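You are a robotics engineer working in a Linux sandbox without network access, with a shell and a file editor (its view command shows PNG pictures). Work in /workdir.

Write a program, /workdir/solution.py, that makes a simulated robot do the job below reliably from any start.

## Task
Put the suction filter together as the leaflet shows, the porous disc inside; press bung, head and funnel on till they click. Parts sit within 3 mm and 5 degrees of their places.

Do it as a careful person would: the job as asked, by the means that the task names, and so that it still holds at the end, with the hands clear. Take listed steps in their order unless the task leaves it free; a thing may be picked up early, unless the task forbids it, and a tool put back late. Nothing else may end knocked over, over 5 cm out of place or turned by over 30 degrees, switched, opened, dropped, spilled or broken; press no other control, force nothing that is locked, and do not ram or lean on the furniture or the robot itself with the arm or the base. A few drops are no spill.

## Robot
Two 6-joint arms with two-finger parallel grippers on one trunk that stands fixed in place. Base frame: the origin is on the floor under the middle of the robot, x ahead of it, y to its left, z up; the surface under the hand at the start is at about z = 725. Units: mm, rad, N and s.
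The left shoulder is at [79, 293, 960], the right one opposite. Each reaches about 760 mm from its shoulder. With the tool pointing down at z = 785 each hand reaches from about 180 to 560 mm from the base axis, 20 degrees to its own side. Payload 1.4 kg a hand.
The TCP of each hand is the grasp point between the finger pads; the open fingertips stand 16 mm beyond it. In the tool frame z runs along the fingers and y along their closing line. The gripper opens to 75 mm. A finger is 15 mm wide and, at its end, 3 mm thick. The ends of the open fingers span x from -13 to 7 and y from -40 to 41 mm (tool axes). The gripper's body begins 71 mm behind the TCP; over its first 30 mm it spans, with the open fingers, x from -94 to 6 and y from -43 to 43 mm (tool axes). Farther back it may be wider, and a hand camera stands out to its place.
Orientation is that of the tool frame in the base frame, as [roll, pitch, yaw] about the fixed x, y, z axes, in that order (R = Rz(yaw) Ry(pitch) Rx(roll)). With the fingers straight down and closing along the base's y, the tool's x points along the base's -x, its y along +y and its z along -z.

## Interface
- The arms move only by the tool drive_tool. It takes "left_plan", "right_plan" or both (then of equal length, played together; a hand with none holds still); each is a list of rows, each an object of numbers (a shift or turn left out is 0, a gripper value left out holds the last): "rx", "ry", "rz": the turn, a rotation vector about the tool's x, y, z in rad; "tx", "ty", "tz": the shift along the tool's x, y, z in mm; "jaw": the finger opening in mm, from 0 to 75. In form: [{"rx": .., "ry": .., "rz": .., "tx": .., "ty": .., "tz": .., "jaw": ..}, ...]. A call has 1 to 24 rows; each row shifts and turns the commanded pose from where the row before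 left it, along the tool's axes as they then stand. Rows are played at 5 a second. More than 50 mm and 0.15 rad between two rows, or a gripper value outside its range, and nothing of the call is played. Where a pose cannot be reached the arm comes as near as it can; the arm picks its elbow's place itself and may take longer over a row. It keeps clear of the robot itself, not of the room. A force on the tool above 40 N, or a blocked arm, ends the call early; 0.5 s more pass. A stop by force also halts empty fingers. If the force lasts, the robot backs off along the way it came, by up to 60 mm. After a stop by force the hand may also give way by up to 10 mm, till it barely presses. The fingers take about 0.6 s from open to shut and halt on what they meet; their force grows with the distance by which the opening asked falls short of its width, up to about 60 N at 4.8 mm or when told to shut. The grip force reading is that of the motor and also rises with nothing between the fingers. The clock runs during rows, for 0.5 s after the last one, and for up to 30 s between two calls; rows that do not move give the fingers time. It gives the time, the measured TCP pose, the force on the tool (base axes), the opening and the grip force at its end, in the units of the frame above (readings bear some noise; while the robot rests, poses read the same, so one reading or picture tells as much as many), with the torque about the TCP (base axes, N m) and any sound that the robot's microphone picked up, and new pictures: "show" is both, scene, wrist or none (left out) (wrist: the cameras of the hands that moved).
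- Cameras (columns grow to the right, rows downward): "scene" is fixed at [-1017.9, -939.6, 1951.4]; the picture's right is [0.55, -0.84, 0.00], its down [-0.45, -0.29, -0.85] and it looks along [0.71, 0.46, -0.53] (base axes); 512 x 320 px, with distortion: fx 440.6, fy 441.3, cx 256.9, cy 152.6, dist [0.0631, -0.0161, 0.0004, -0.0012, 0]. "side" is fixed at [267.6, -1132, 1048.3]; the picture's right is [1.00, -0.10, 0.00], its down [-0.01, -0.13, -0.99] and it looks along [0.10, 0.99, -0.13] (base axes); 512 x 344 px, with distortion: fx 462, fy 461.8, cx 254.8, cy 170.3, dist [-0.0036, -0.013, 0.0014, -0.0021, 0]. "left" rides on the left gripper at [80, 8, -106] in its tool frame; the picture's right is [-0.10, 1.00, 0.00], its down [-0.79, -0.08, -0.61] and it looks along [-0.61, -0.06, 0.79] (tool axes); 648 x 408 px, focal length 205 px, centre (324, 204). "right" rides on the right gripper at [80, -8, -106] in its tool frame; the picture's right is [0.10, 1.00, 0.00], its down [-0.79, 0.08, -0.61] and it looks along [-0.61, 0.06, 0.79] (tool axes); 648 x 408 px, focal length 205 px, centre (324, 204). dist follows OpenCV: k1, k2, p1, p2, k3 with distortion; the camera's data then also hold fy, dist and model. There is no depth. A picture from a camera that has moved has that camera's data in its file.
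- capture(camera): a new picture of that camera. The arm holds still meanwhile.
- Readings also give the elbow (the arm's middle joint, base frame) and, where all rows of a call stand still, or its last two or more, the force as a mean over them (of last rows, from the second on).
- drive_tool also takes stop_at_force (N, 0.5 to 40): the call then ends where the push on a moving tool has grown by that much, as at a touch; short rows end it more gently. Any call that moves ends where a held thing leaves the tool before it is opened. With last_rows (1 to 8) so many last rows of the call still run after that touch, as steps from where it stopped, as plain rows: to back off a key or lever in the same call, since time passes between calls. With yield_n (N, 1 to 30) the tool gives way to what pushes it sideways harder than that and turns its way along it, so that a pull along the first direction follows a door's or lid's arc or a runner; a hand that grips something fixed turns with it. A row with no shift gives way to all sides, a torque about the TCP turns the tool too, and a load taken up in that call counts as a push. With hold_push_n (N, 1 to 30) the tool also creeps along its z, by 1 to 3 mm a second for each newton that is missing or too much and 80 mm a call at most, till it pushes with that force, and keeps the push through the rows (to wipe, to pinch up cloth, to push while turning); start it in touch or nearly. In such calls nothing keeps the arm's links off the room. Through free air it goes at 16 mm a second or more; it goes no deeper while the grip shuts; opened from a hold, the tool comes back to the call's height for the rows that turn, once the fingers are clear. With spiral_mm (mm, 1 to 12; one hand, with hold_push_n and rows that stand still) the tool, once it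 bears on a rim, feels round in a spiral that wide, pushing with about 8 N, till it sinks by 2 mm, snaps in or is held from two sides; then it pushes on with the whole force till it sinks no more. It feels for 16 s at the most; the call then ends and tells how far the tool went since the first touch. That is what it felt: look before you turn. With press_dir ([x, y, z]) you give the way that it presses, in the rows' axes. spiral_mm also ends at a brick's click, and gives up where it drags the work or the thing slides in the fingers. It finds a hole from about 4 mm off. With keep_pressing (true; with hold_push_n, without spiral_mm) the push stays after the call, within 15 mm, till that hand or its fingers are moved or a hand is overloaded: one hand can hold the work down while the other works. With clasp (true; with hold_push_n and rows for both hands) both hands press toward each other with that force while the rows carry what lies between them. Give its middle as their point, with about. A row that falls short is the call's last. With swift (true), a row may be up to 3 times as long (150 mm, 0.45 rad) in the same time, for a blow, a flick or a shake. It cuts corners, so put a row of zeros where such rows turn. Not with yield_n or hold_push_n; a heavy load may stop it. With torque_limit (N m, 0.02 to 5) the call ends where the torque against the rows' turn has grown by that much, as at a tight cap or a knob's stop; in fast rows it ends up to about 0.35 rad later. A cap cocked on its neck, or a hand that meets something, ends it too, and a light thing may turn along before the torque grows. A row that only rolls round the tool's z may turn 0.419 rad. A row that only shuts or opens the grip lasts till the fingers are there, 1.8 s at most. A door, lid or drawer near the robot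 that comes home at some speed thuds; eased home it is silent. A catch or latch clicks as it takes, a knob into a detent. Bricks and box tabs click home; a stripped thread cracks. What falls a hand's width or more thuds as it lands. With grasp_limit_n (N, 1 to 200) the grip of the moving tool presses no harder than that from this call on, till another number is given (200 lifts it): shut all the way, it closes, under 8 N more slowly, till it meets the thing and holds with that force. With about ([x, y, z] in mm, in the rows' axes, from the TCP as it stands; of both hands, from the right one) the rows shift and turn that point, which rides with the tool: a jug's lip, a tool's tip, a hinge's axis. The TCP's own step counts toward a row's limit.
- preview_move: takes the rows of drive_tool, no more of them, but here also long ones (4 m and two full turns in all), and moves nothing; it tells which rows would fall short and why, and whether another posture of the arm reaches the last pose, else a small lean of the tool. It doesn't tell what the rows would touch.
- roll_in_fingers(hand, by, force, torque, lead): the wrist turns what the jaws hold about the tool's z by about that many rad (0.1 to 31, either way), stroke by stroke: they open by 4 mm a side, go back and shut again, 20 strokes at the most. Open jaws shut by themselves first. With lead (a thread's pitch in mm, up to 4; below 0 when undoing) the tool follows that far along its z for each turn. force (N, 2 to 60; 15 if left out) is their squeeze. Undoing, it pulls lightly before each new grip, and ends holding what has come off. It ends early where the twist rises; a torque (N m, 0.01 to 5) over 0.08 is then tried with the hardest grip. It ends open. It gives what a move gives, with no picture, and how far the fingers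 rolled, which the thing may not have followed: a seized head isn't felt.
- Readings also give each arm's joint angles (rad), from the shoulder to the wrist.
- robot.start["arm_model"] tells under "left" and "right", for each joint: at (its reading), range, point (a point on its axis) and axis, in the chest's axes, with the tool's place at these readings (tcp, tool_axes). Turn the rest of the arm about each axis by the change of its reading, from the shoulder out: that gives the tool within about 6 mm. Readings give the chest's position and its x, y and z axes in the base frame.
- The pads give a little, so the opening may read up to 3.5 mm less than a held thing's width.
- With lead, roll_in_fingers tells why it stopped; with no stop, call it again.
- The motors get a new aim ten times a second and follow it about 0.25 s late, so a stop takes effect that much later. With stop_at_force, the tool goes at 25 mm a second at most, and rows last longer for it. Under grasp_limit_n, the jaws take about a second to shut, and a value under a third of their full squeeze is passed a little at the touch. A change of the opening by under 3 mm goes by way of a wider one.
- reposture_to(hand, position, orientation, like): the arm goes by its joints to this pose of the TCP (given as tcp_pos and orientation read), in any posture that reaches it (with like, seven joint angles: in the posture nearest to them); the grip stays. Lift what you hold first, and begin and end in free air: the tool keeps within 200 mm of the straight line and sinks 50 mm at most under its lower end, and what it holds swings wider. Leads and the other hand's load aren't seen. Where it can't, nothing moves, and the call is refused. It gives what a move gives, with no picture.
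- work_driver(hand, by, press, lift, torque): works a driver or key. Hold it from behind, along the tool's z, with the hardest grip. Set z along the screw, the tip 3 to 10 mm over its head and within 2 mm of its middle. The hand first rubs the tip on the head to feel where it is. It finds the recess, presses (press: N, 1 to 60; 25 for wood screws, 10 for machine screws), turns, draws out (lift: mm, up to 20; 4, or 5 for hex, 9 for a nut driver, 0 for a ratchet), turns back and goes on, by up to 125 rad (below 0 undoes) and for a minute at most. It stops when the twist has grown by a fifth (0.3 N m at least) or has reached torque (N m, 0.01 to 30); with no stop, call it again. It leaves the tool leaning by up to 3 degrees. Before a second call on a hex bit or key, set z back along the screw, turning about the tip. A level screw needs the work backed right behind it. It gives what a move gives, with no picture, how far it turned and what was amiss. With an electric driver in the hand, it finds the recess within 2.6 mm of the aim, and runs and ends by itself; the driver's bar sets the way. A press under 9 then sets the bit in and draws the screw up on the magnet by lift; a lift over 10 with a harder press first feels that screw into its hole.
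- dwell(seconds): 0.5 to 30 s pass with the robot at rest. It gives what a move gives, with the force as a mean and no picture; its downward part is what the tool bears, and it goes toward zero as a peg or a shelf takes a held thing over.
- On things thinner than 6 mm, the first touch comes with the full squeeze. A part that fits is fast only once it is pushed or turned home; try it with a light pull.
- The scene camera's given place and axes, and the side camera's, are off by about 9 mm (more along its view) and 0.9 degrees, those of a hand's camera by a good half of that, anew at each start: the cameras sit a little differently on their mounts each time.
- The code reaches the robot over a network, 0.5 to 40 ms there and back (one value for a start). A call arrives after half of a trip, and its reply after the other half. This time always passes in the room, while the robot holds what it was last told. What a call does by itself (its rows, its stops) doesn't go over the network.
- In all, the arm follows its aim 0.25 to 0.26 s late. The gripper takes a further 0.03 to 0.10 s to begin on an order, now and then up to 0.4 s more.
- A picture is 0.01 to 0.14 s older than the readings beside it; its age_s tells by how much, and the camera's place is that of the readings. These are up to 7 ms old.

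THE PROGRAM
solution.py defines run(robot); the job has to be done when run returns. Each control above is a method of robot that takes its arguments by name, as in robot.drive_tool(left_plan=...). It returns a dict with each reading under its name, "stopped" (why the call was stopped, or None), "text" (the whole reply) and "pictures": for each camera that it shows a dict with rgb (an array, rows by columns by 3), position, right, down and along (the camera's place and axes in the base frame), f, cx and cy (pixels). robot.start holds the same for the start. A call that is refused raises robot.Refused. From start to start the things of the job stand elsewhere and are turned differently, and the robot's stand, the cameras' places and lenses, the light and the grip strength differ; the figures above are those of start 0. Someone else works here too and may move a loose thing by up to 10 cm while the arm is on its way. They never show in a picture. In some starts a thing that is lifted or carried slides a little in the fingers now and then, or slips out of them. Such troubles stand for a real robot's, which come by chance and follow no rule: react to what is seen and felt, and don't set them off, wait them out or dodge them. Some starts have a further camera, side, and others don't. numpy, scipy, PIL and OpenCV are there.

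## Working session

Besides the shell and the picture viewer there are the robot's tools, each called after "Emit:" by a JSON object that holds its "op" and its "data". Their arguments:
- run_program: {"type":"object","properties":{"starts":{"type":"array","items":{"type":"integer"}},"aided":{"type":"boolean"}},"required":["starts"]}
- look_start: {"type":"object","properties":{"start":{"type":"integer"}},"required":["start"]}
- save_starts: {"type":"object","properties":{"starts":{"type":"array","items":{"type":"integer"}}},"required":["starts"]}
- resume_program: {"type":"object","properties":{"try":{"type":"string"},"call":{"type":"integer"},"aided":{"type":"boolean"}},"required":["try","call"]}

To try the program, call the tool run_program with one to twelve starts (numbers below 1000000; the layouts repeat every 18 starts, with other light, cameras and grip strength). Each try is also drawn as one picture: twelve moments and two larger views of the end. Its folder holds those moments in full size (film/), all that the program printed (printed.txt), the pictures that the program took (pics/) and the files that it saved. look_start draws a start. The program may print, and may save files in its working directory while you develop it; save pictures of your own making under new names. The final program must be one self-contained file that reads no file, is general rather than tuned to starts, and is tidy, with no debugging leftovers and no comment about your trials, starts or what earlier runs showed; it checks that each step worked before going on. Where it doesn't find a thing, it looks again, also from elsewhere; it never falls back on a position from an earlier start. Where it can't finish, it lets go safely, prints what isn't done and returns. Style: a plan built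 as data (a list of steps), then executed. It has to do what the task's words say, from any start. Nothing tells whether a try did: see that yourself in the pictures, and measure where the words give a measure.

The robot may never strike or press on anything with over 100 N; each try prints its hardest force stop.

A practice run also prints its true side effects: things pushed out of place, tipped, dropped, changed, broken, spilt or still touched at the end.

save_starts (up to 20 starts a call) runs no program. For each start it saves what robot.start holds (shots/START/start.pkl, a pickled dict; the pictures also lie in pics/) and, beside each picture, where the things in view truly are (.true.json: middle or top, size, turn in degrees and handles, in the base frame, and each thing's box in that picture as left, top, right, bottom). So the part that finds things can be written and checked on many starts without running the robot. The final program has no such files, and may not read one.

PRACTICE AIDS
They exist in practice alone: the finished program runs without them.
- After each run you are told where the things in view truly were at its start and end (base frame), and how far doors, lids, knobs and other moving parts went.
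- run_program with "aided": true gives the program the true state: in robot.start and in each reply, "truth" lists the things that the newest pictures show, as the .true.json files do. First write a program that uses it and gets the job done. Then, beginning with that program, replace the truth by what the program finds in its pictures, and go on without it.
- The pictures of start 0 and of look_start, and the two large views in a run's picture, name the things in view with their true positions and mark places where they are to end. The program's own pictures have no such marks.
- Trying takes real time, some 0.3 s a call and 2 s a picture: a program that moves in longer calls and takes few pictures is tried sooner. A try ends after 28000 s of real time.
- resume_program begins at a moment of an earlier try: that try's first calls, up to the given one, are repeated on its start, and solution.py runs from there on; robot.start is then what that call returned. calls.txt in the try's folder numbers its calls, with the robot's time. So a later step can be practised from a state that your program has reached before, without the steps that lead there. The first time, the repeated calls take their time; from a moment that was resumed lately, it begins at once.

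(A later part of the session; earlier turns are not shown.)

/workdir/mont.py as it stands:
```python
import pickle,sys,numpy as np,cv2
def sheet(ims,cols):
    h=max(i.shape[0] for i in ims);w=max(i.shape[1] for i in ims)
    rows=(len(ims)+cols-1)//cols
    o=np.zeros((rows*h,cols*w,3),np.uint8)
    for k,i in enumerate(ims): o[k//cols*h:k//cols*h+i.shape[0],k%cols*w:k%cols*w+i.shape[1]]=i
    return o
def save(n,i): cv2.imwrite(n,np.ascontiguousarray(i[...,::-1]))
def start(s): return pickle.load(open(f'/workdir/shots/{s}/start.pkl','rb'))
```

View /workdir/v/a.png

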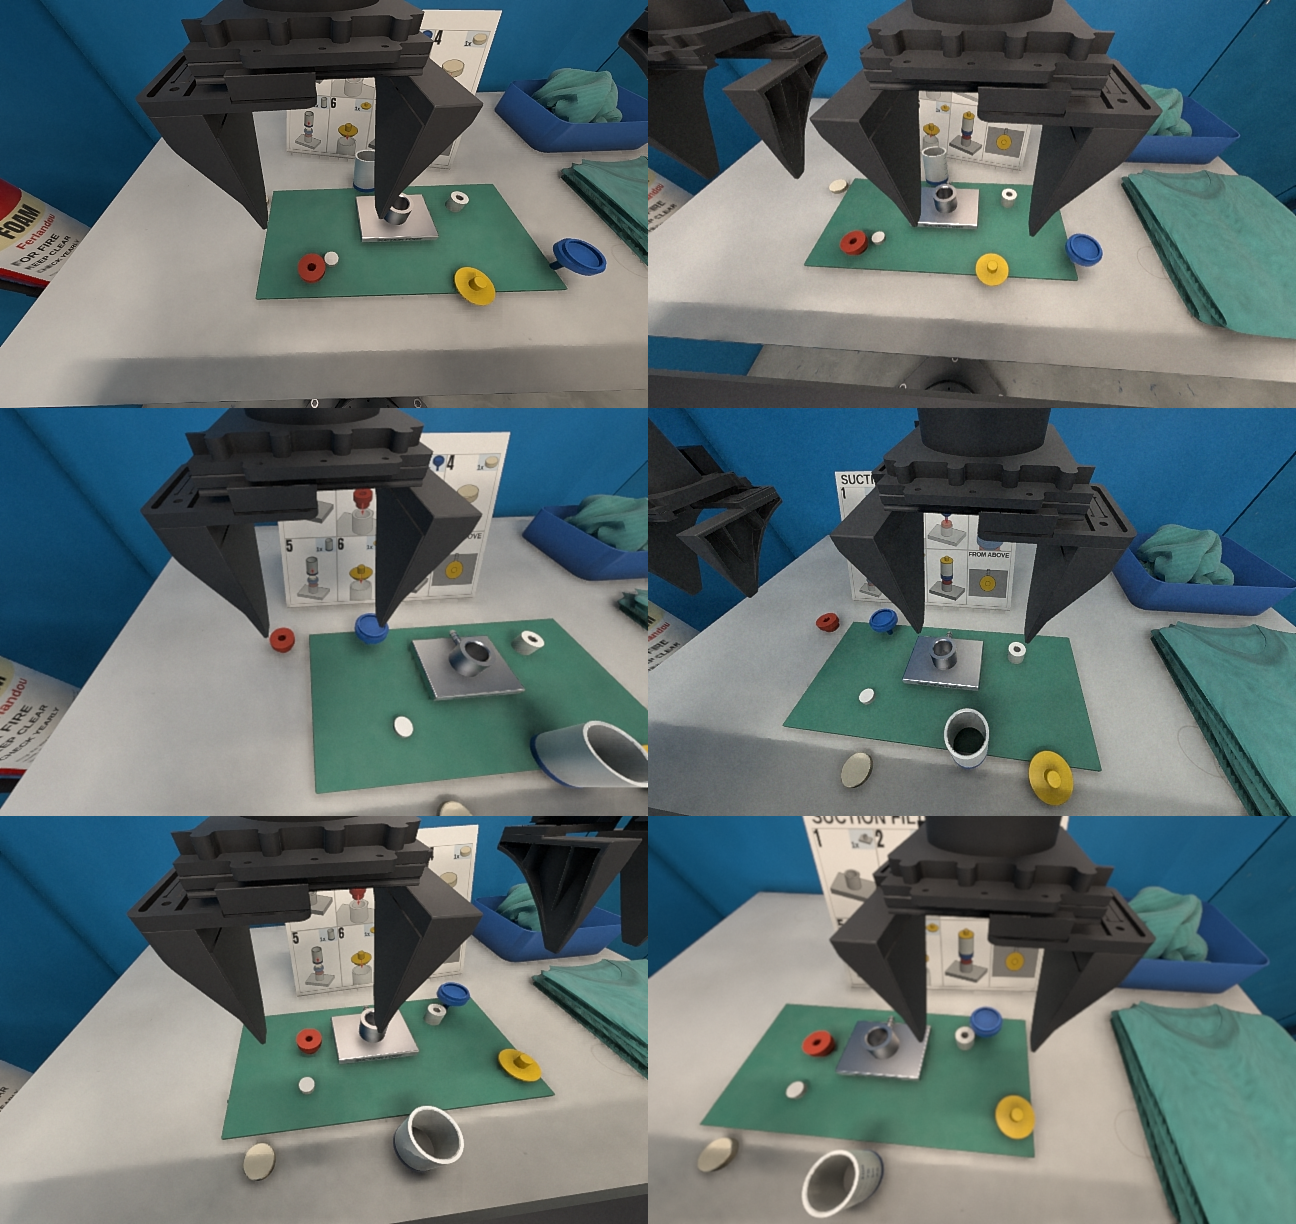

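View /workdir/v/c.png

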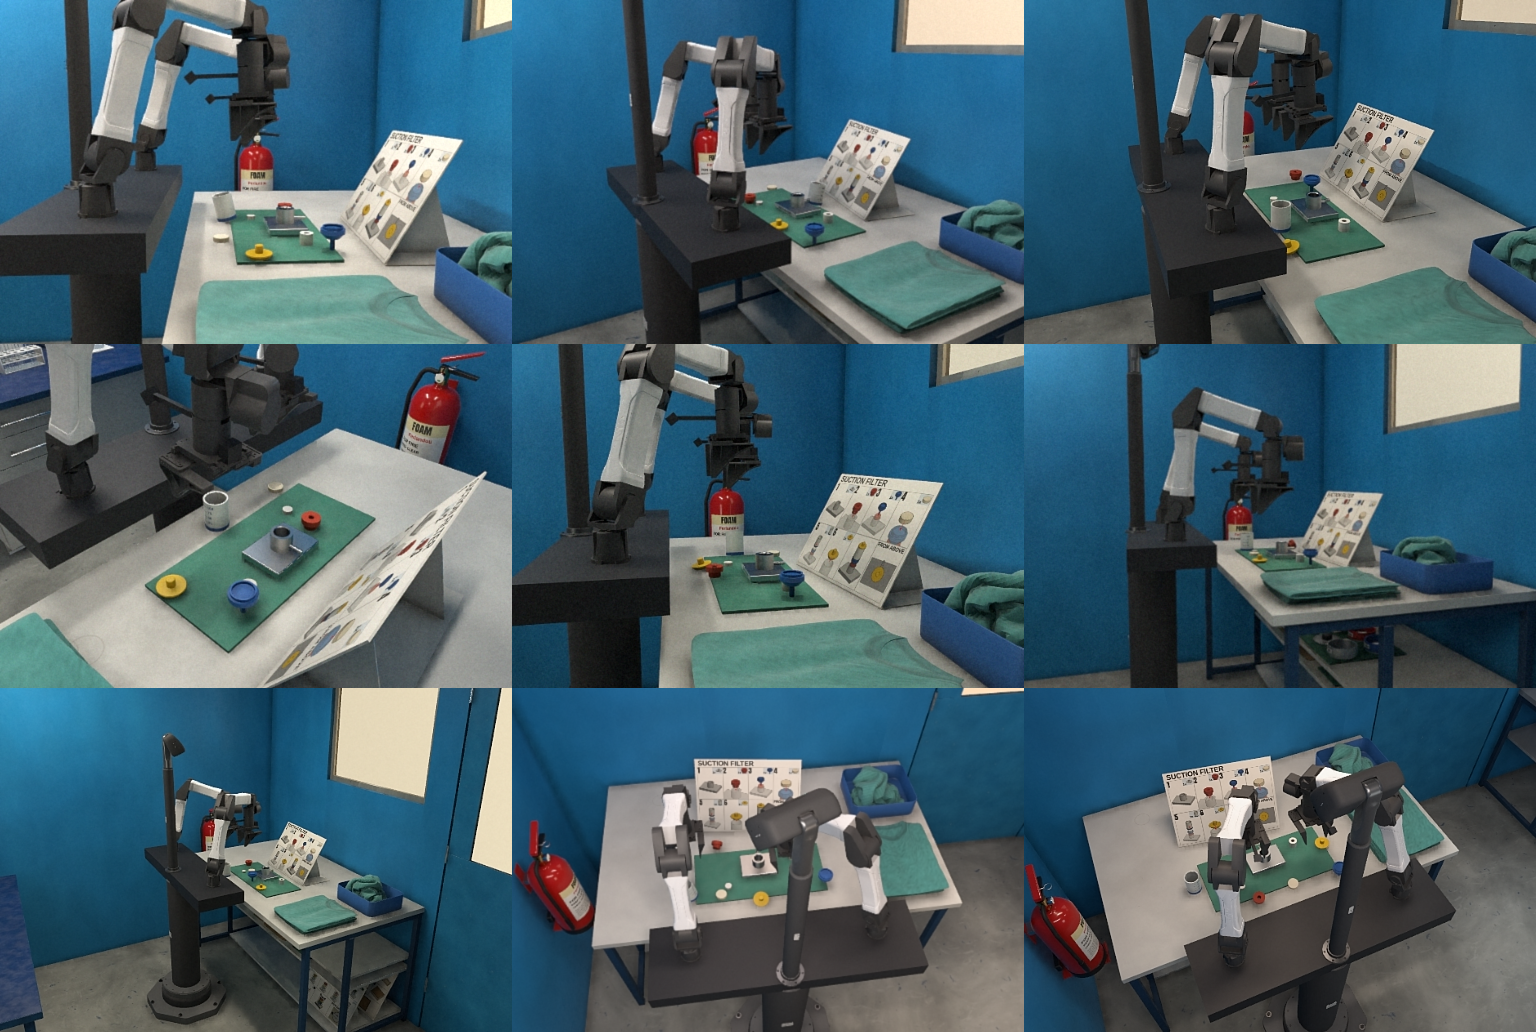

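View /workdir/v/d.png

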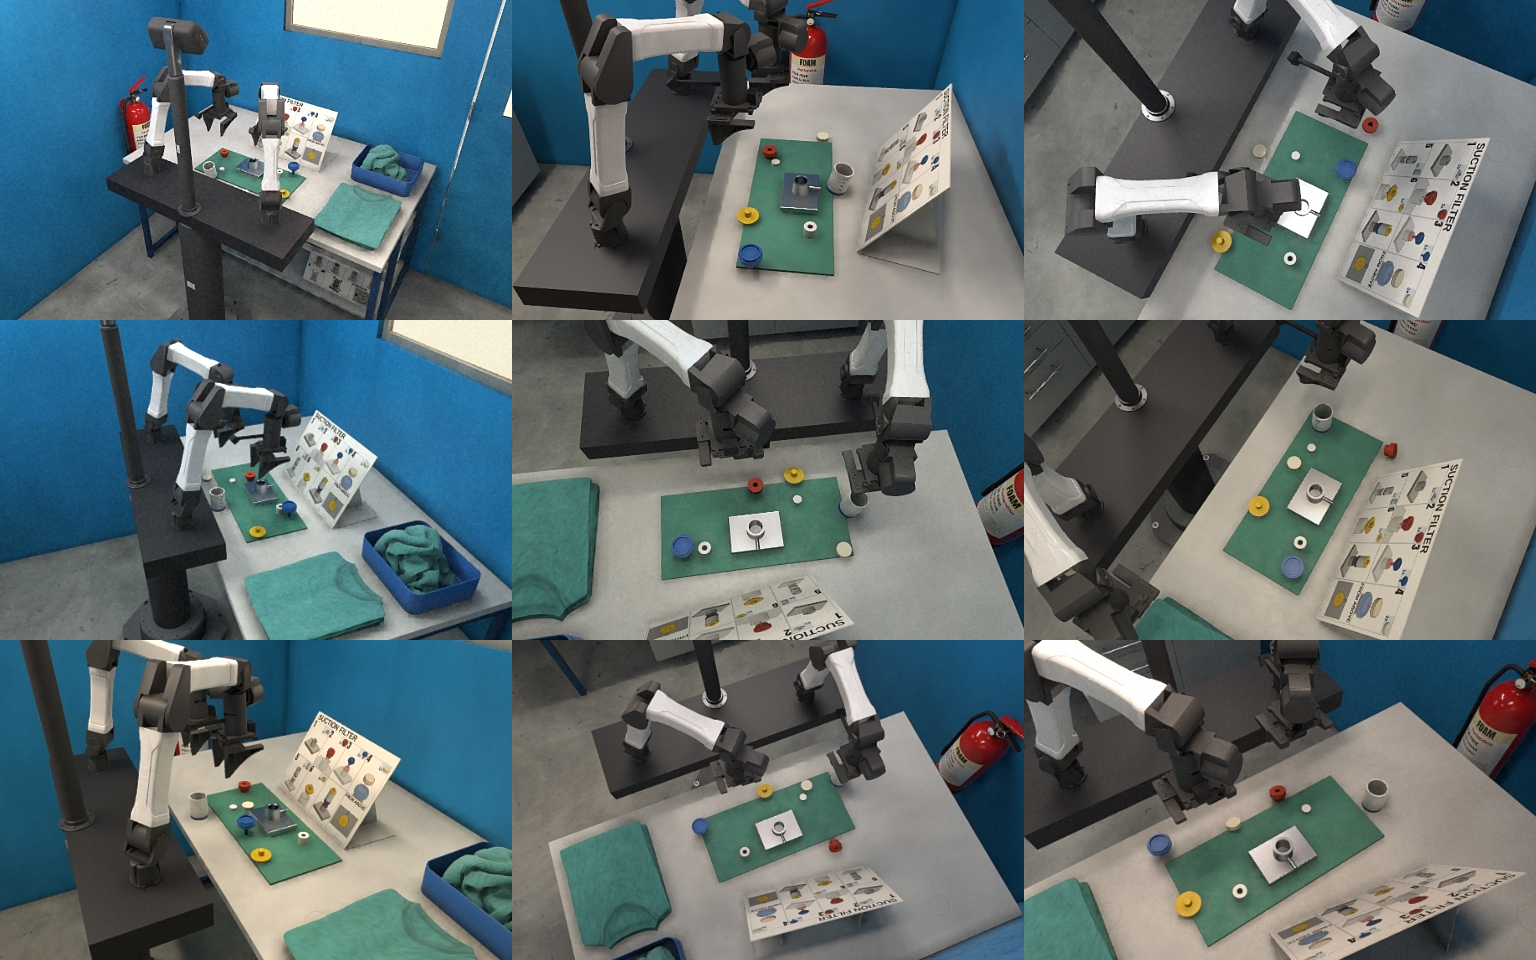

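```bash
cd /workdir; cat > solution.py <<'E'
import numpy as np, pickle, os, sys, time
from scipy.spatial.transform import Rotation as Rot
DOWN=np.diag([-1.,1,-1])
def Rz(a): return Rot.from_euler('z',a,degrees=True).as_matrix()
def Ry(a): return Rot.from_euler('y',a,degrees=True).as_matrix()
def pose(r,h): return np.array(r[h+'_tcp_pos']),Rot.from_euler('xyz',r[h+'_orientation']).as_matrix()
def rows(p0,R0,p1,R1,step=30,turn=.12,jaw=None):
    w=Rot.from_matrix(R0.T@R1).as_rotvec()
    n=max(1,int(np.ceil(max(np.linalg.norm(p1-p0)/step,np.linalg.norm(w)/turn))))
    out=[];R=R0
    for i in range(n):
        t=R.T@(p1-p0)/n
        out.append(dict(tx=t[0],ty=t[1],tz=t[2],rx=w[0]/n,ry=w[1]/n,rz=w[2]/n))
        if jaw is not None: out[-1]['jaw']=jaw
        R=R@Rot.from_rotvec(w/n).as_matrix()
    return out
def run(robot):
    print(os.getcwd(),os.listdir('.'),sys.path,os.path.exists('/workdir/mont.py'),os.cpu_count())
    print([a for a in dir(robot)])
    r=robot.start
    print(r.get('truth'))
    cmd={h:pose(r,h) for h in ('left','right')}
    log=[]
    def go(h,p,R,**k):
        nonlocal r
        p=np.array(p,float)
        rs=rows(*cmd[h],p,R,**k)
        for i in range(0,len(rs),24):
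            r=robot.drive_tool(**{h+'_plan':rs[i:i+24]})
        cmd[h]=(p,R)
        q,Q=pose(r,h)
        print(h,r['time'],p,(q-p).round(1),np.degrees(Rot.from_matrix(Q@R.T).as_rotvec()).round(2),r[h+'_wrist_force'],r['stopped'])
    def cap(h):
        c=robot.capture(camera=h); log.append(c)
    go('left',[300,330,960],DOWN)
    print(r['text']);print(r.keys())
    go('right',[480,-30,980],Ry(-50)@DOWN); cap('right')
    print(log[-1]['text'],log[-1].keys())
    go('right',[560,-30,1000],Ry(-65)@DOWN); cap('right')
    go('right',[640,70,1000],Ry(-55)@DOWN); cap('right')
    go('right',[640,-130,1000],Ry(-55)@DOWN); cap('right')
    go('right',[620,-130,890],Ry(-45)@DOWN); cap('right')
    go('right',[620,70,890],Ry(-45)@DOWN); cap('right')
    go('right',[457,40,860],DOWN); cap('right')
    for d in ([1,0,0],[1,0,0],[1,0,0],[1,0,0],[-1,0,0],[-1,0,0],[-1,0,0],[-1,0,0],[0,1,0],[0,1,0],[0,1,0],[0,1,0],[0,-1,0],[0,-1,0],[0,-1,0],[0,-1,0],[0,0,0],[0,0,0]):
        go('right',cmd['right'][0]+d,DOWN)
    go('right',[457,40,820],DOWN); cap('right')
    go('right',[457,40,860],DOWN)
    go('right',[535,-143,860],DOWN)
    go('right',[535,-143,815],DOWN); cap('right')
    go('right',[364,-186,815],DOWN)
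    go('right',[364,-186,785],DOWN); cap('right')
    go('right',[286,-27,800],DOWN)
    go('right',[286,-27,770],DOWN); cap('right')
    go('right',[300,-250,950],DOWN)
    go('left',[484,229,790],DOWN); cap('left')
    go('left',[484,229,860],DOWN)
    go('left',[299,176,850],DOWN); cap('left')
    print(robot.preview_move(left_plan=[dict(tx=-600)])['text'])
    pickle.dump(log,open('log.pkl','wb'))
E
```

```text
(no output)
```

Emit:
{"op": "run_program", "data": {"starts": [0], "aided": true}}

```text
start 0: the program ran to its end; ended at 46 s after 52 calls; force stops 0; side effects: none; picture: runs/002_start0/film.png
truly, at the start (base frame, mm): porous disc middle [286.0, -27.0, 731.0], turned 170.0 degrees; funnel lid middle [364.0, -186.0, 747.0], turned 78.0 degrees; rubber bung middle [484.0, 229.0, 747.0], turned -126.0 degrees; filter head middle [535.0, -143.0, 761.0], turned 152.0 degrees; filter funnel middle [299.0, 176.0, 768.0], turned 101.0 degrees; suction foot middle [457.0, 40.0, 762.0], turned -90.0 degrees; filter set board middle [430.0, 40.0, 743.0], turned -90.0 degrees; suction filter leaflet middle [729.0, -31.0, 858.0], turned -93.0 degrees
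truly, at the end (base frame, mm): porous disc middle [286.0, -27.0, 731.0], turned 170.0 degrees; funnel lid middle [365.0, -186.0, 747.0], turned 77.0 degrees; rubber bung middle [484.0, 229.0, 747.0], turned -126.0 degrees; filter head middle [511.0, -150.0, 751.0], turned 134.0 degrees; filter funnel middle [299.0, 176.0, 768.0], turned 101.0 degrees; filter set board middle [430.0, 40.0, 743.0], turned -90.0 degrees; suction foot middle [457.0, 40.0, 762.0], turned -90.0 degrees; folded teal t-shirt middle [424.0, -519.0, 754.0], turned -89.0 degrees; folded teal t-shirt middle [441.0, -514.0, 734.0], turned -91.0 degrees
0.] [-15.7 -32.4  -9.2] [ 0.1  -3.9   0.21] [-3.3, -2.2, 0.5] None
right 18.7 [459.  40. 860.] [-16.4 -33.7 -10.6] [-0.08 -3.61  0.32] [-0.1, -0.1, 0.0] None
right 19.5 [458.  40. 860.] [-15.9 -33.3 -10.6] [-0.08 -3.61  0.32] [0.8, 0.1, -0.7] None
right 20.2 [457.  40. 860.] [-17.5 -34.2 -12.1] [-0.37 -3.15  0.37] [3.8, 2.8, -1.6] None
right 21.0 [457.  41. 860.] [-17.5 -34.5 -12.1] [-0.37 -3.15  0.37] [0.8, 0.0, -0.3] None
right 21.7 [457.  42. 860.] [-17.5 -34.6 -12. ] [-0.31 -3.32  0.37] [-1.7, -1.4, -1.4] None
right 22.6 [457.  43. 860.] [-16.7 -33.4 -10.3] [-0.08 -3.55  0.37] [-3.4, -3.1, -1.8] None
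right 23.3 [457.  44. 860.] [-16.2 -33.9  -9.9] [ 0.05 -3.72  0.38] [-3.7, -2.9, -0.2] None
right 24.1 [457.  43. 860.] [-16.2 -32.9  -9.9] [ 0.05 -3.72  0.38] [-3.1, -3.0, -0.5] None
right 24.8 [457.  42. 860.] [-16.5 -33.3 -11. ] [-0.08 -3.5   0.32] [1.3, -0.2, 0.3] None
right 25.6 [457.  41. 860.] [-16.6 -33.5 -11. ] [-0.2  -3.38  0.2 ] [3.2, 1.8, 0.2] None
right 26.3 [457.  40. 860.] [-16.7 -32.6 -11.1] [-0.2  -3.38  0.2 ] [2.9, 1.9, -0.1] None
right 27.1 [457.  40. 860.] [-16.7 -32.6 -11.1] [-0.2  -3.38  0.2 ] [1.5, 1.3, -0.5] None
right 27.8 [457.  40. 860.] [-16.7 -32.6 -11.1] [-0.2  -3.38  0.2 ] [2.1, 1.8, -0.5] None
right 28.8 [457.  40. 820.] [-18.  -34.4  -6.3] [-0.6  -2.92  0.08] [0.9, 0.7, 0.4] None
right 29.8 [457.  40. 860.] [-13.4 -31.2 -13.3] [ 0.32 -4.13 -0.02] [2.4, 2.1, -0.2] None
right 31.7 [ 535. -143.  860.] [-14.7 -32.4  -3.6] [-0.25 -4.24 -1.13] [-6.3, -2.5, 0.3] None
right 32.6 [ 535. -143.  815.] [-19.4 -34.2  -2. ] [-0.5  -2.69 -0.45] [-0.4, -1.0, 1.0] None
right 34.5 [ 364. -186.  815.] [-20.1 -34.1 -16.9] [-0.72 -1.77 -0.22] [1.7, 1.0, -0.7] None
right 35.2 [ 364. -186.  785.] [-19.  -34.4 -14.2] [-0.61 -2.12 -0.33] [-0.7, -0.4, 2.4] None
right 37.0 [286. -27. 800.] [-13.8 -32.  -17.9] [ 0.93 -3.6   1.32] [-1.6, -1.5, 0.5] None
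right 37.7 [286. -27. 770.] [-18.1 -36.9 -17.2] [-0.48 -2.29  0.48] [-0.2, -0.1, 0.0] None
right 40.3 [ 300. -250.  950.] [-18.9 -32.1 -22.3] [-0.48 -4.29 -1.25] [0.9, 0.5, -0.6] None
left 42.9 [484. 229. 790.] [-0.8  0.7  1.2] [ 0.32 -0.57 -0.72] [-2.8, 0.7, 0.1] None
left 44.1 [484. 229. 860.] [ 3.   0.7 -5.3] [ 0.32 -0.8  -0.38] [-0.2, -0.2, -2.0] None
left 46.0 [299. 176. 850.] [-3.6  3.   0.9] [ 0.61  0.8  -1.07] [1.3, -1.3, 0.4] None
left hand would fall short: row 1 (row 1: joint 4 at its end (1 is at the shoulder); short by 379.0 mm and 0.0 rad; no clear posture reaches the last pose from here)
```

```bash
cd /workdir; ls -R runs | head -80; cat runs/002_start0/printed.txt | cut -c1-1500; cat runs/002_start0/calls.txt | cut -c1-200 | head -30
```

```text
runs:
002_start0

runs/002_start0:
calls.txt
film
film.png
log.pkl
pics
printed.txt
solution.py

runs/002_start0/film:
00_0s.png
01_5s.png
02_10s.png
03_10s.png
04_16s.png
05_21s.png
06_26s.png
07_32s.png
08_37s.png
09_37s.png
10_43s.png
11_46s.png

runs/002_start0/pics:
000_left.json
000_left.png
000_right.json
000_right.png
000_scene.json
000_scene.png
000_side.json
000_side.png
003_right.json
003_right.png
006_right.json
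006_right.png
008_right.json
008_right.png
010_right.json
010_right.png
012_right.json
012_right.png
015_right.json
015_right.png
017_right.json
017_right.png
040_right.json
040_right.png
045_right.json
045_right.png
048_right.json
048_right.png
052_right.json
052_right.png
056_left.json
056_left.png
059_left.json
059_left.png
['Refused', '__class__', '__delattr__', '__dict__', '__dir__', '__doc__', '__eq__', '__firstlineno__', '__format__', '__ge__', '__getattr__', '__getattribute__', '__getstate__', '__gt__', '__hash__', '__init__', '__init_subclass__', '__le__', '__lt__', '__module__', '__ne__', '__new__', '__reduce__', '__reduce_ex__', '__repr__', '__setattr__', '__sizeof__', '__static_attributes__', '__str__', '__subclasshook__', '__weakref__', '_answer', '_n', 'start']
[{'name': 'porous disc', 'centre': [286.0, -27.0, 731.0], 'size': [40.0, 40.0, 12.0], 'yaw': 170.0, 'tilt': 0, 'foot_top_z': [725.0, 737.0]}, {'name': 'funnel lid', 'centre': [364.0, -186.0, 747.0], 'size': [58.0, 58.0, 28.0], 'yaw': 78.0, 'tilt': 0, 'foot_top_z': [733.0, 761.0]}, {'name': 'rubber bung', 'centre': [484.0, 229.0, 747.0], 'size': [44.0, 42.0, 29.0], 'yaw': -126.0, 'tilt': 0, 'foot_top_z': [733.0, 762.0]}, {'name': 'filter head', 'centre': [535.0, -143.0, 761.0], 'size': [56.0, 56.0, 56.0], 'yaw': 152.0, 'tilt': 0, 'foot_top_z': [733.0, 789.0]}, {'name': 'filter funnel', 'centre': [299.0, 176.0, 768.0], 'size': [56.0, 56.0, 75.0], 'yaw': 101.0, 'tilt': 13, 'foot_top_z': [724.0, 812.0]}, {'name': 'suction foot', 'centre': [457.0, 40.0, 762.0], 'size': [140.0, 104.0, 58.0], 'yaw': -90.0, 'tilt': 0, 'foot_top_z': [733.0, 791.0]}, {'name': 'filter set board', 'centre': [430.0, 40.0, 743.0], 'size': [500.0, 230.0, 36.0], 'yaw': -90.0, 'tilt': 0, 'foot_top_z': [725.0, 761.0]}, {'name': 'suction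 filter leaflet', 'centre': [729.0, -31.0, 858.0], 'size': [420.0, 193.0, 265.0], 'yaw': -93.0, 'tilt': 0, 'foot_top_z': [725.0, 990.0]}]
left 1.8 [300. 330. 960.] [ 0.5 -0.9  0.7] [0.49 0.18 1.18] [2.1, 0.2, 0.9] None
time: 1.8
left_tcp_pos: [300.5, 329.1, 960.7]
left_orientation: [3.133, -0.003, -3.121]
left_wrist_force: [2.1, 0.2, 0.9]
left_ft_torque: [0.0, 0.0, 0.06]
left_grip_width: 75.0
left_grip_force: 0.1
left_joint angles: [-0.099, 0.059, 0.0, 1.843, 1.243, 1.581, -0.079]
left_elbow: [95.0, 304.1, 1224.0]
right_tcp_pos: [313.5, -115.0, 997.1]
right_orientation: [3.133, 0.002, -3.131]
right_wrist_force: [0.3, -0.1, -0.2]
right_ft_torque: [0.01, -0.01, 0.01]
right_grip_width: 75.0
right_grip_force: 0.0
right_joint angles: [0.555, 0.3, 0.0, 1.41, 1.424, 1.564, 0.543]
right_elbow: [142.9, -248.0, 1211.7]
left joints allow a turn about the tool's z of: [2.094, -2.269]
chest position: [0.1, -0.1, 959.9]
chest axes: [[1.0, 0.0, 0.0], [0.0, 1.0, 0.0], [0.0, 0.0, 1.0]]
dict_keys(['stopped', 'text', 'time', 'left_tcp_pos', 'left_orientation', 'left_wrist_force', 'left_ft_torque', 'left_grip_width', 'left_grip_force', 'left_joint angles', 'left_elbow', 'right_tcp_pos', 'right_orientation', 'right_wrist_force', 'right_ft_torque', 'right_grip_width', 'right_grip_force', 'right_joint angles', 'right_elbow', "left joints allow a turn about the tool's z of", 'chest position', 'chest axes', 'truth', 'pictures'])
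right 3.9 [480. -30. 980.] [-8.5 -3.1 -2.1] [0.02 1.99 0.23] [-0.2, -0.6, 2.0] None
taken dict_keys(['stopped', 'text', 'taken', 'truth', 'pictures'])
right 5.1 [ 560.  -30. 1000.] [-7.4 -2.1 -6.2] [0.09 1.97 0.09] [-2.1, -2.6, -0.6] None
right 6.7 [ 640.   70. 1000.] [-25.5 -34.5  -1.5] [-0.61 -3.73  0.19] [-1.4, -0.8, 0.1] None
right 8.7 [ 640. -130. 1000.] [-29.2 -36.8  -7.2] [-0.5  -1.89 -1.  ] [0.2, 0.2, -1.6] None
right 10.1 [ 620. -130.  890.] [-22.3 -34.3   0.9] [-0.86 -2.85  0.24] [-0.9, 0.0, 2.1] None
right 12.1 [620.  70. 890.] [-17.4 -24.9   8.5] [ 1.37 -4.79  1.3 ] [-4.5, -2.6, 0.6] None
right 14.1 [457.  40. 860.] [-11.  -31.3  -8.8] [ 0.04 -4.93  0.38] [-0.6, -1.0, 0.1] None
right 14.9 [458.  40. 860.] [-15.5 -31.3  -8.7] [ 0.22 -4.01  0.38] [-0.1, 0.9, 0.9] None
right 15.7 [459.  40. 860.] [-15.6 -32.1  -9. ] [ 0.1  -3.9   0.32] [-2.2, -2.2, -0.8] None
right 16.5 [460.  40. 860.] [-15.6 -32.3  -9.3] [ 0.1  -3.9   0.21] [-3.6, -1.9, 1.2] None
right 17.2 [461.  40. 860.] [-16.5 -32.3  -9.3] [ 0.1  -3.9   0.21] [-3.9, -2.3, -0.6] None
right 18.0 [460.  40. 860.] [-15.7 -32.4  -9.2] [ 0.1  -3.9   0.21] [-3.3, -2.2, 0.5] None
right 18.7 [459.  40. 860.] [-16.4 -33.7 -10.6] [-0.08 -3.61  0.32] [-0.1, -0.1, 0.0] None
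right 19.5 [458.  40. 860.] [-15.9 -33.3 -10.6] [-0.08 -3.61  0.32] [0.8, 0.1, -0.7] None
right 20.2 [457.  40. 860.] [-17.5 -34.2 -12.1] [-0.37 -3.15  0.37] [3.8, 2.8, -1.6] None
right 21.0 [457.  41. 860.] [-17.5 -34.5 -12.1] [-0.37 -3.15  0.37] [0.8, 0.0, -0.3] None
right 21.7 [457.  42. 860.] [-17.5 -34.6 -12. ] [-0.31 -3.32  0.37] [-1.7, -1.4, -1.4] None
right 22.6 [457.  43. 860.] [-16.7 -33.4 -10.3] [-0.08 -3.55  0.37] [-3.4, -3.1, -1.8] None
right 23.3 [457.  44. 860.] [-16.2 -33.9  -9.9] [ 0.05 -3.72  0.38] [-3.7, -2.9, -0.2] None
right 24.1 [457.  43. 860.] [-16.2 -32.9  -9.9] [ 0.05 -3.72  0.38] [-3.1, -3.0, -0.5] None
right 24.8 [457.  42. 860.] [-16.5 -33.3 -11. ] [-0.08 -3.5   0.32] [1.3, -0.2, 0.3] None
right 25.6 [457.  41. 860.] [-16.6 -33.5 -11. ] [-0.2  -3.38  0.2 ] [3.2, 1.8, 0.2] None
right 26.3 [457.  40. 860.] [-16.7 -32.6 -11.1] [-0.2  -3.38  0.2 ] [2.9, 1.9, -0.1] None
right 27.1 [457.  40. 860.] [-16.7 -32.6 -11.1] [-0.2  -3.38  0.2 ] [1.5, 1.3, -0.5] None
right 27.8 [457.  40. 860.] [-16.7 -32.6 -11.1] [-0.2  -3.38  0.2 ] [2.1, 1.8, -0.5] None
right 28.8 [457.  40. 820.] [-18.  -34.4  -6.3] [-0.6  -2.92  0.08] [0.9, 0.7, 0.4] None
right 29.8 [457.  40. 860.] [-13.4 -31.2 -13.3] [ 0.32 -4.13 -0.02] [2.4, 2.1, -0.2] None
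right 31.7 [ 535. -143.  860.] [-14.7 -32.4  -3.6] [-0.25 -4.24 -1.13] [-6.3, -2.5, 0.3] None
right 32.6 [ 535. -143.  815.] [-19.4 -34.2  -2. ] [-0.5  -2.69 -0.45] [-0.4, -1.0, 1.0] None
right 34.5 [ 364. -186.  815.] [-20.1 -34.1 -16.9] [-0.72 -1.77 -0.22] [1.7, 1.0, -0.7] None
right 35.2 [ 364. -186.  785.] [-19.  -34.4 -14.2] [-0.61 -2.12 -0.33] [-0.7, -0.4, 2.4] None
right 37.0 [286. -27. 800.] [-13.8 -32.  -17.9] [ 0.93 -3.6   1.32] [-1.6, -1.5, 0.5] None
right 37.7 [286. -27. 770.] [-18.1 -36.9 -17.2] [-0.48 -2.29  0.48] [-0.2, -0.1, 0.0] None
right 40.3 [ 300. -250.  950.] [-18.9 -32.1 -22.3] [-0.48 -4.29 -1.25] [0.9, 0.5, -0.6] None
left 42.9 [484. 229. 790.] [-0.8  0.7  1.2] [ 0.32 -0.57 -0.72] [-2.8, 0.7, 0.1] None
left 44.1 [484. 229. 860.] [ 3.   0.7 -5.3] [ 0.32 -0.8  -0.38] [-0.2, -0.2, -2.0] None
left 46.0 [299. 176. 850.] [-3.6  3.   0.9] [ 0.61  0.8  -1.07] [1.3, -1.3, 0.4] None
left hand would fall short: row 1 (row 1: joint 4 at its end (1 is at the shoulder); short by 379.0 mm and 0.0 rad; no clear posture reaches the last pose from here)
1 1.8 s drive_tool
2 3.9 s drive_tool
3 4.0 s capture
4 5.1 s drive_tool
5 5.2 s capture
6 6.7 s drive_tool
7 6.8 s capture
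8 8.7 s drive_tool
9 8.8 s capture
10 10.1 s drive_tool
11 10.1 s capture
12 12.1 s drive_tool
13 12.1 s capture
14 14.1 s drive_tool
15 14.1 s capture
16 14.9 s drive_tool
17 15.7 s drive_tool
18 16.5 s drive_tool
19 17.2 s drive_tool
20 18.0 s drive_tool
21 18.7 s drive_tool
22 19.5 s drive_tool
23 20.2 s drive_tool
24 21.0 s drive_tool
25 21.7 s drive_tool
26 22.6 s drive_tool
27 23.3 s drive_tool
28 24.1 s drive_tool
29 24.8 s drive_tool
30 25.6 s drive_tool
```

View /workdir/runs/002_start0/film.png

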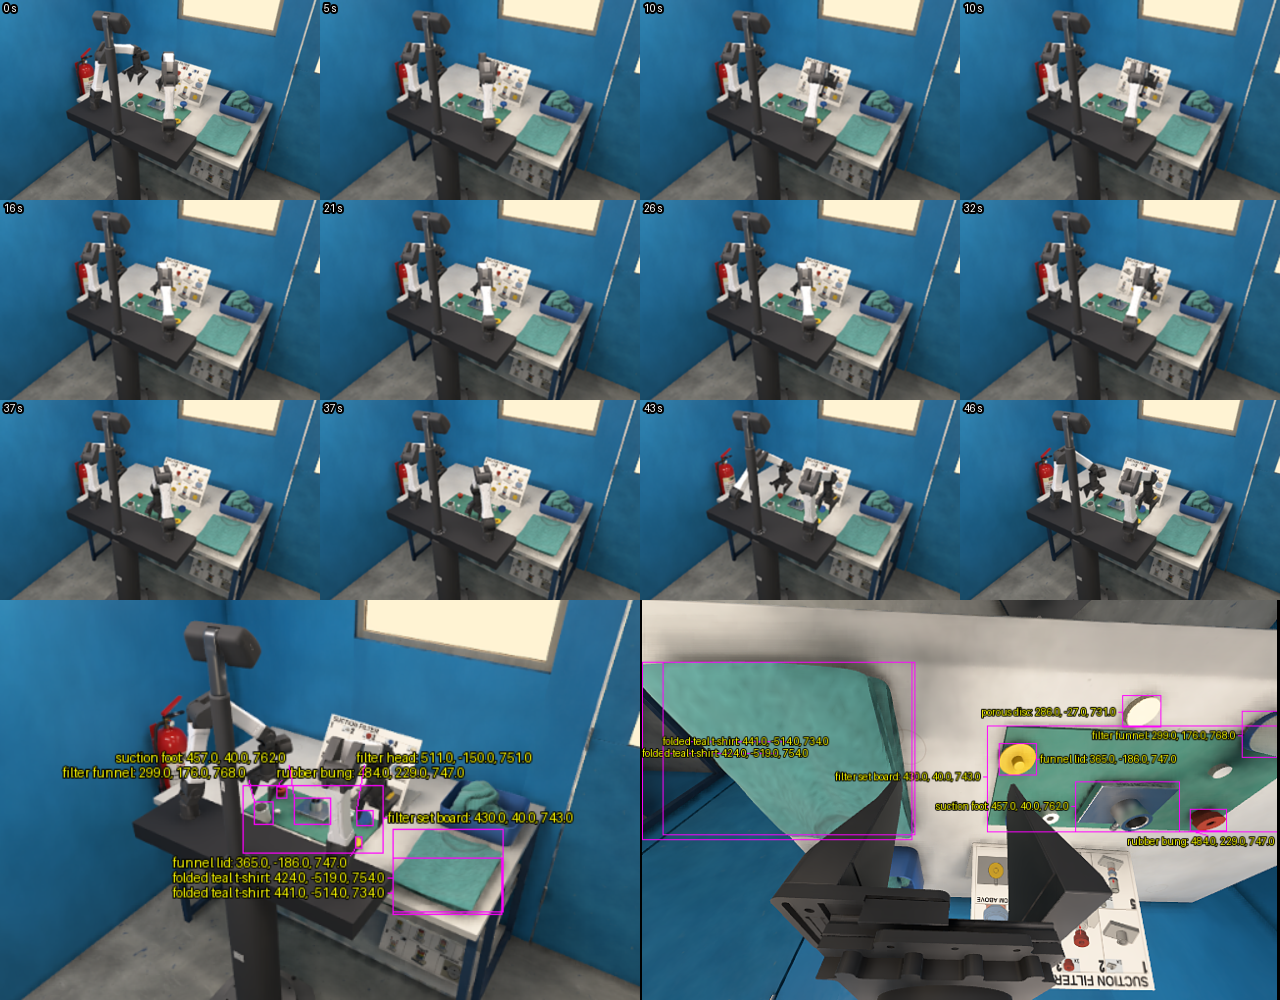

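```bash
cd /workdir; python3 -c "
from mont import *
L=pickle.load(open('runs/002_start0/log.pkl','rb'))
ims=[list(c['pictures'].values())[0]['rgb'][::-1,::-1] for c in L]
save('v/a.png',sheet(ims[:6],2));save('v/b.png',sheet(ims[6:],2))
"
```

```text
(no output)
```

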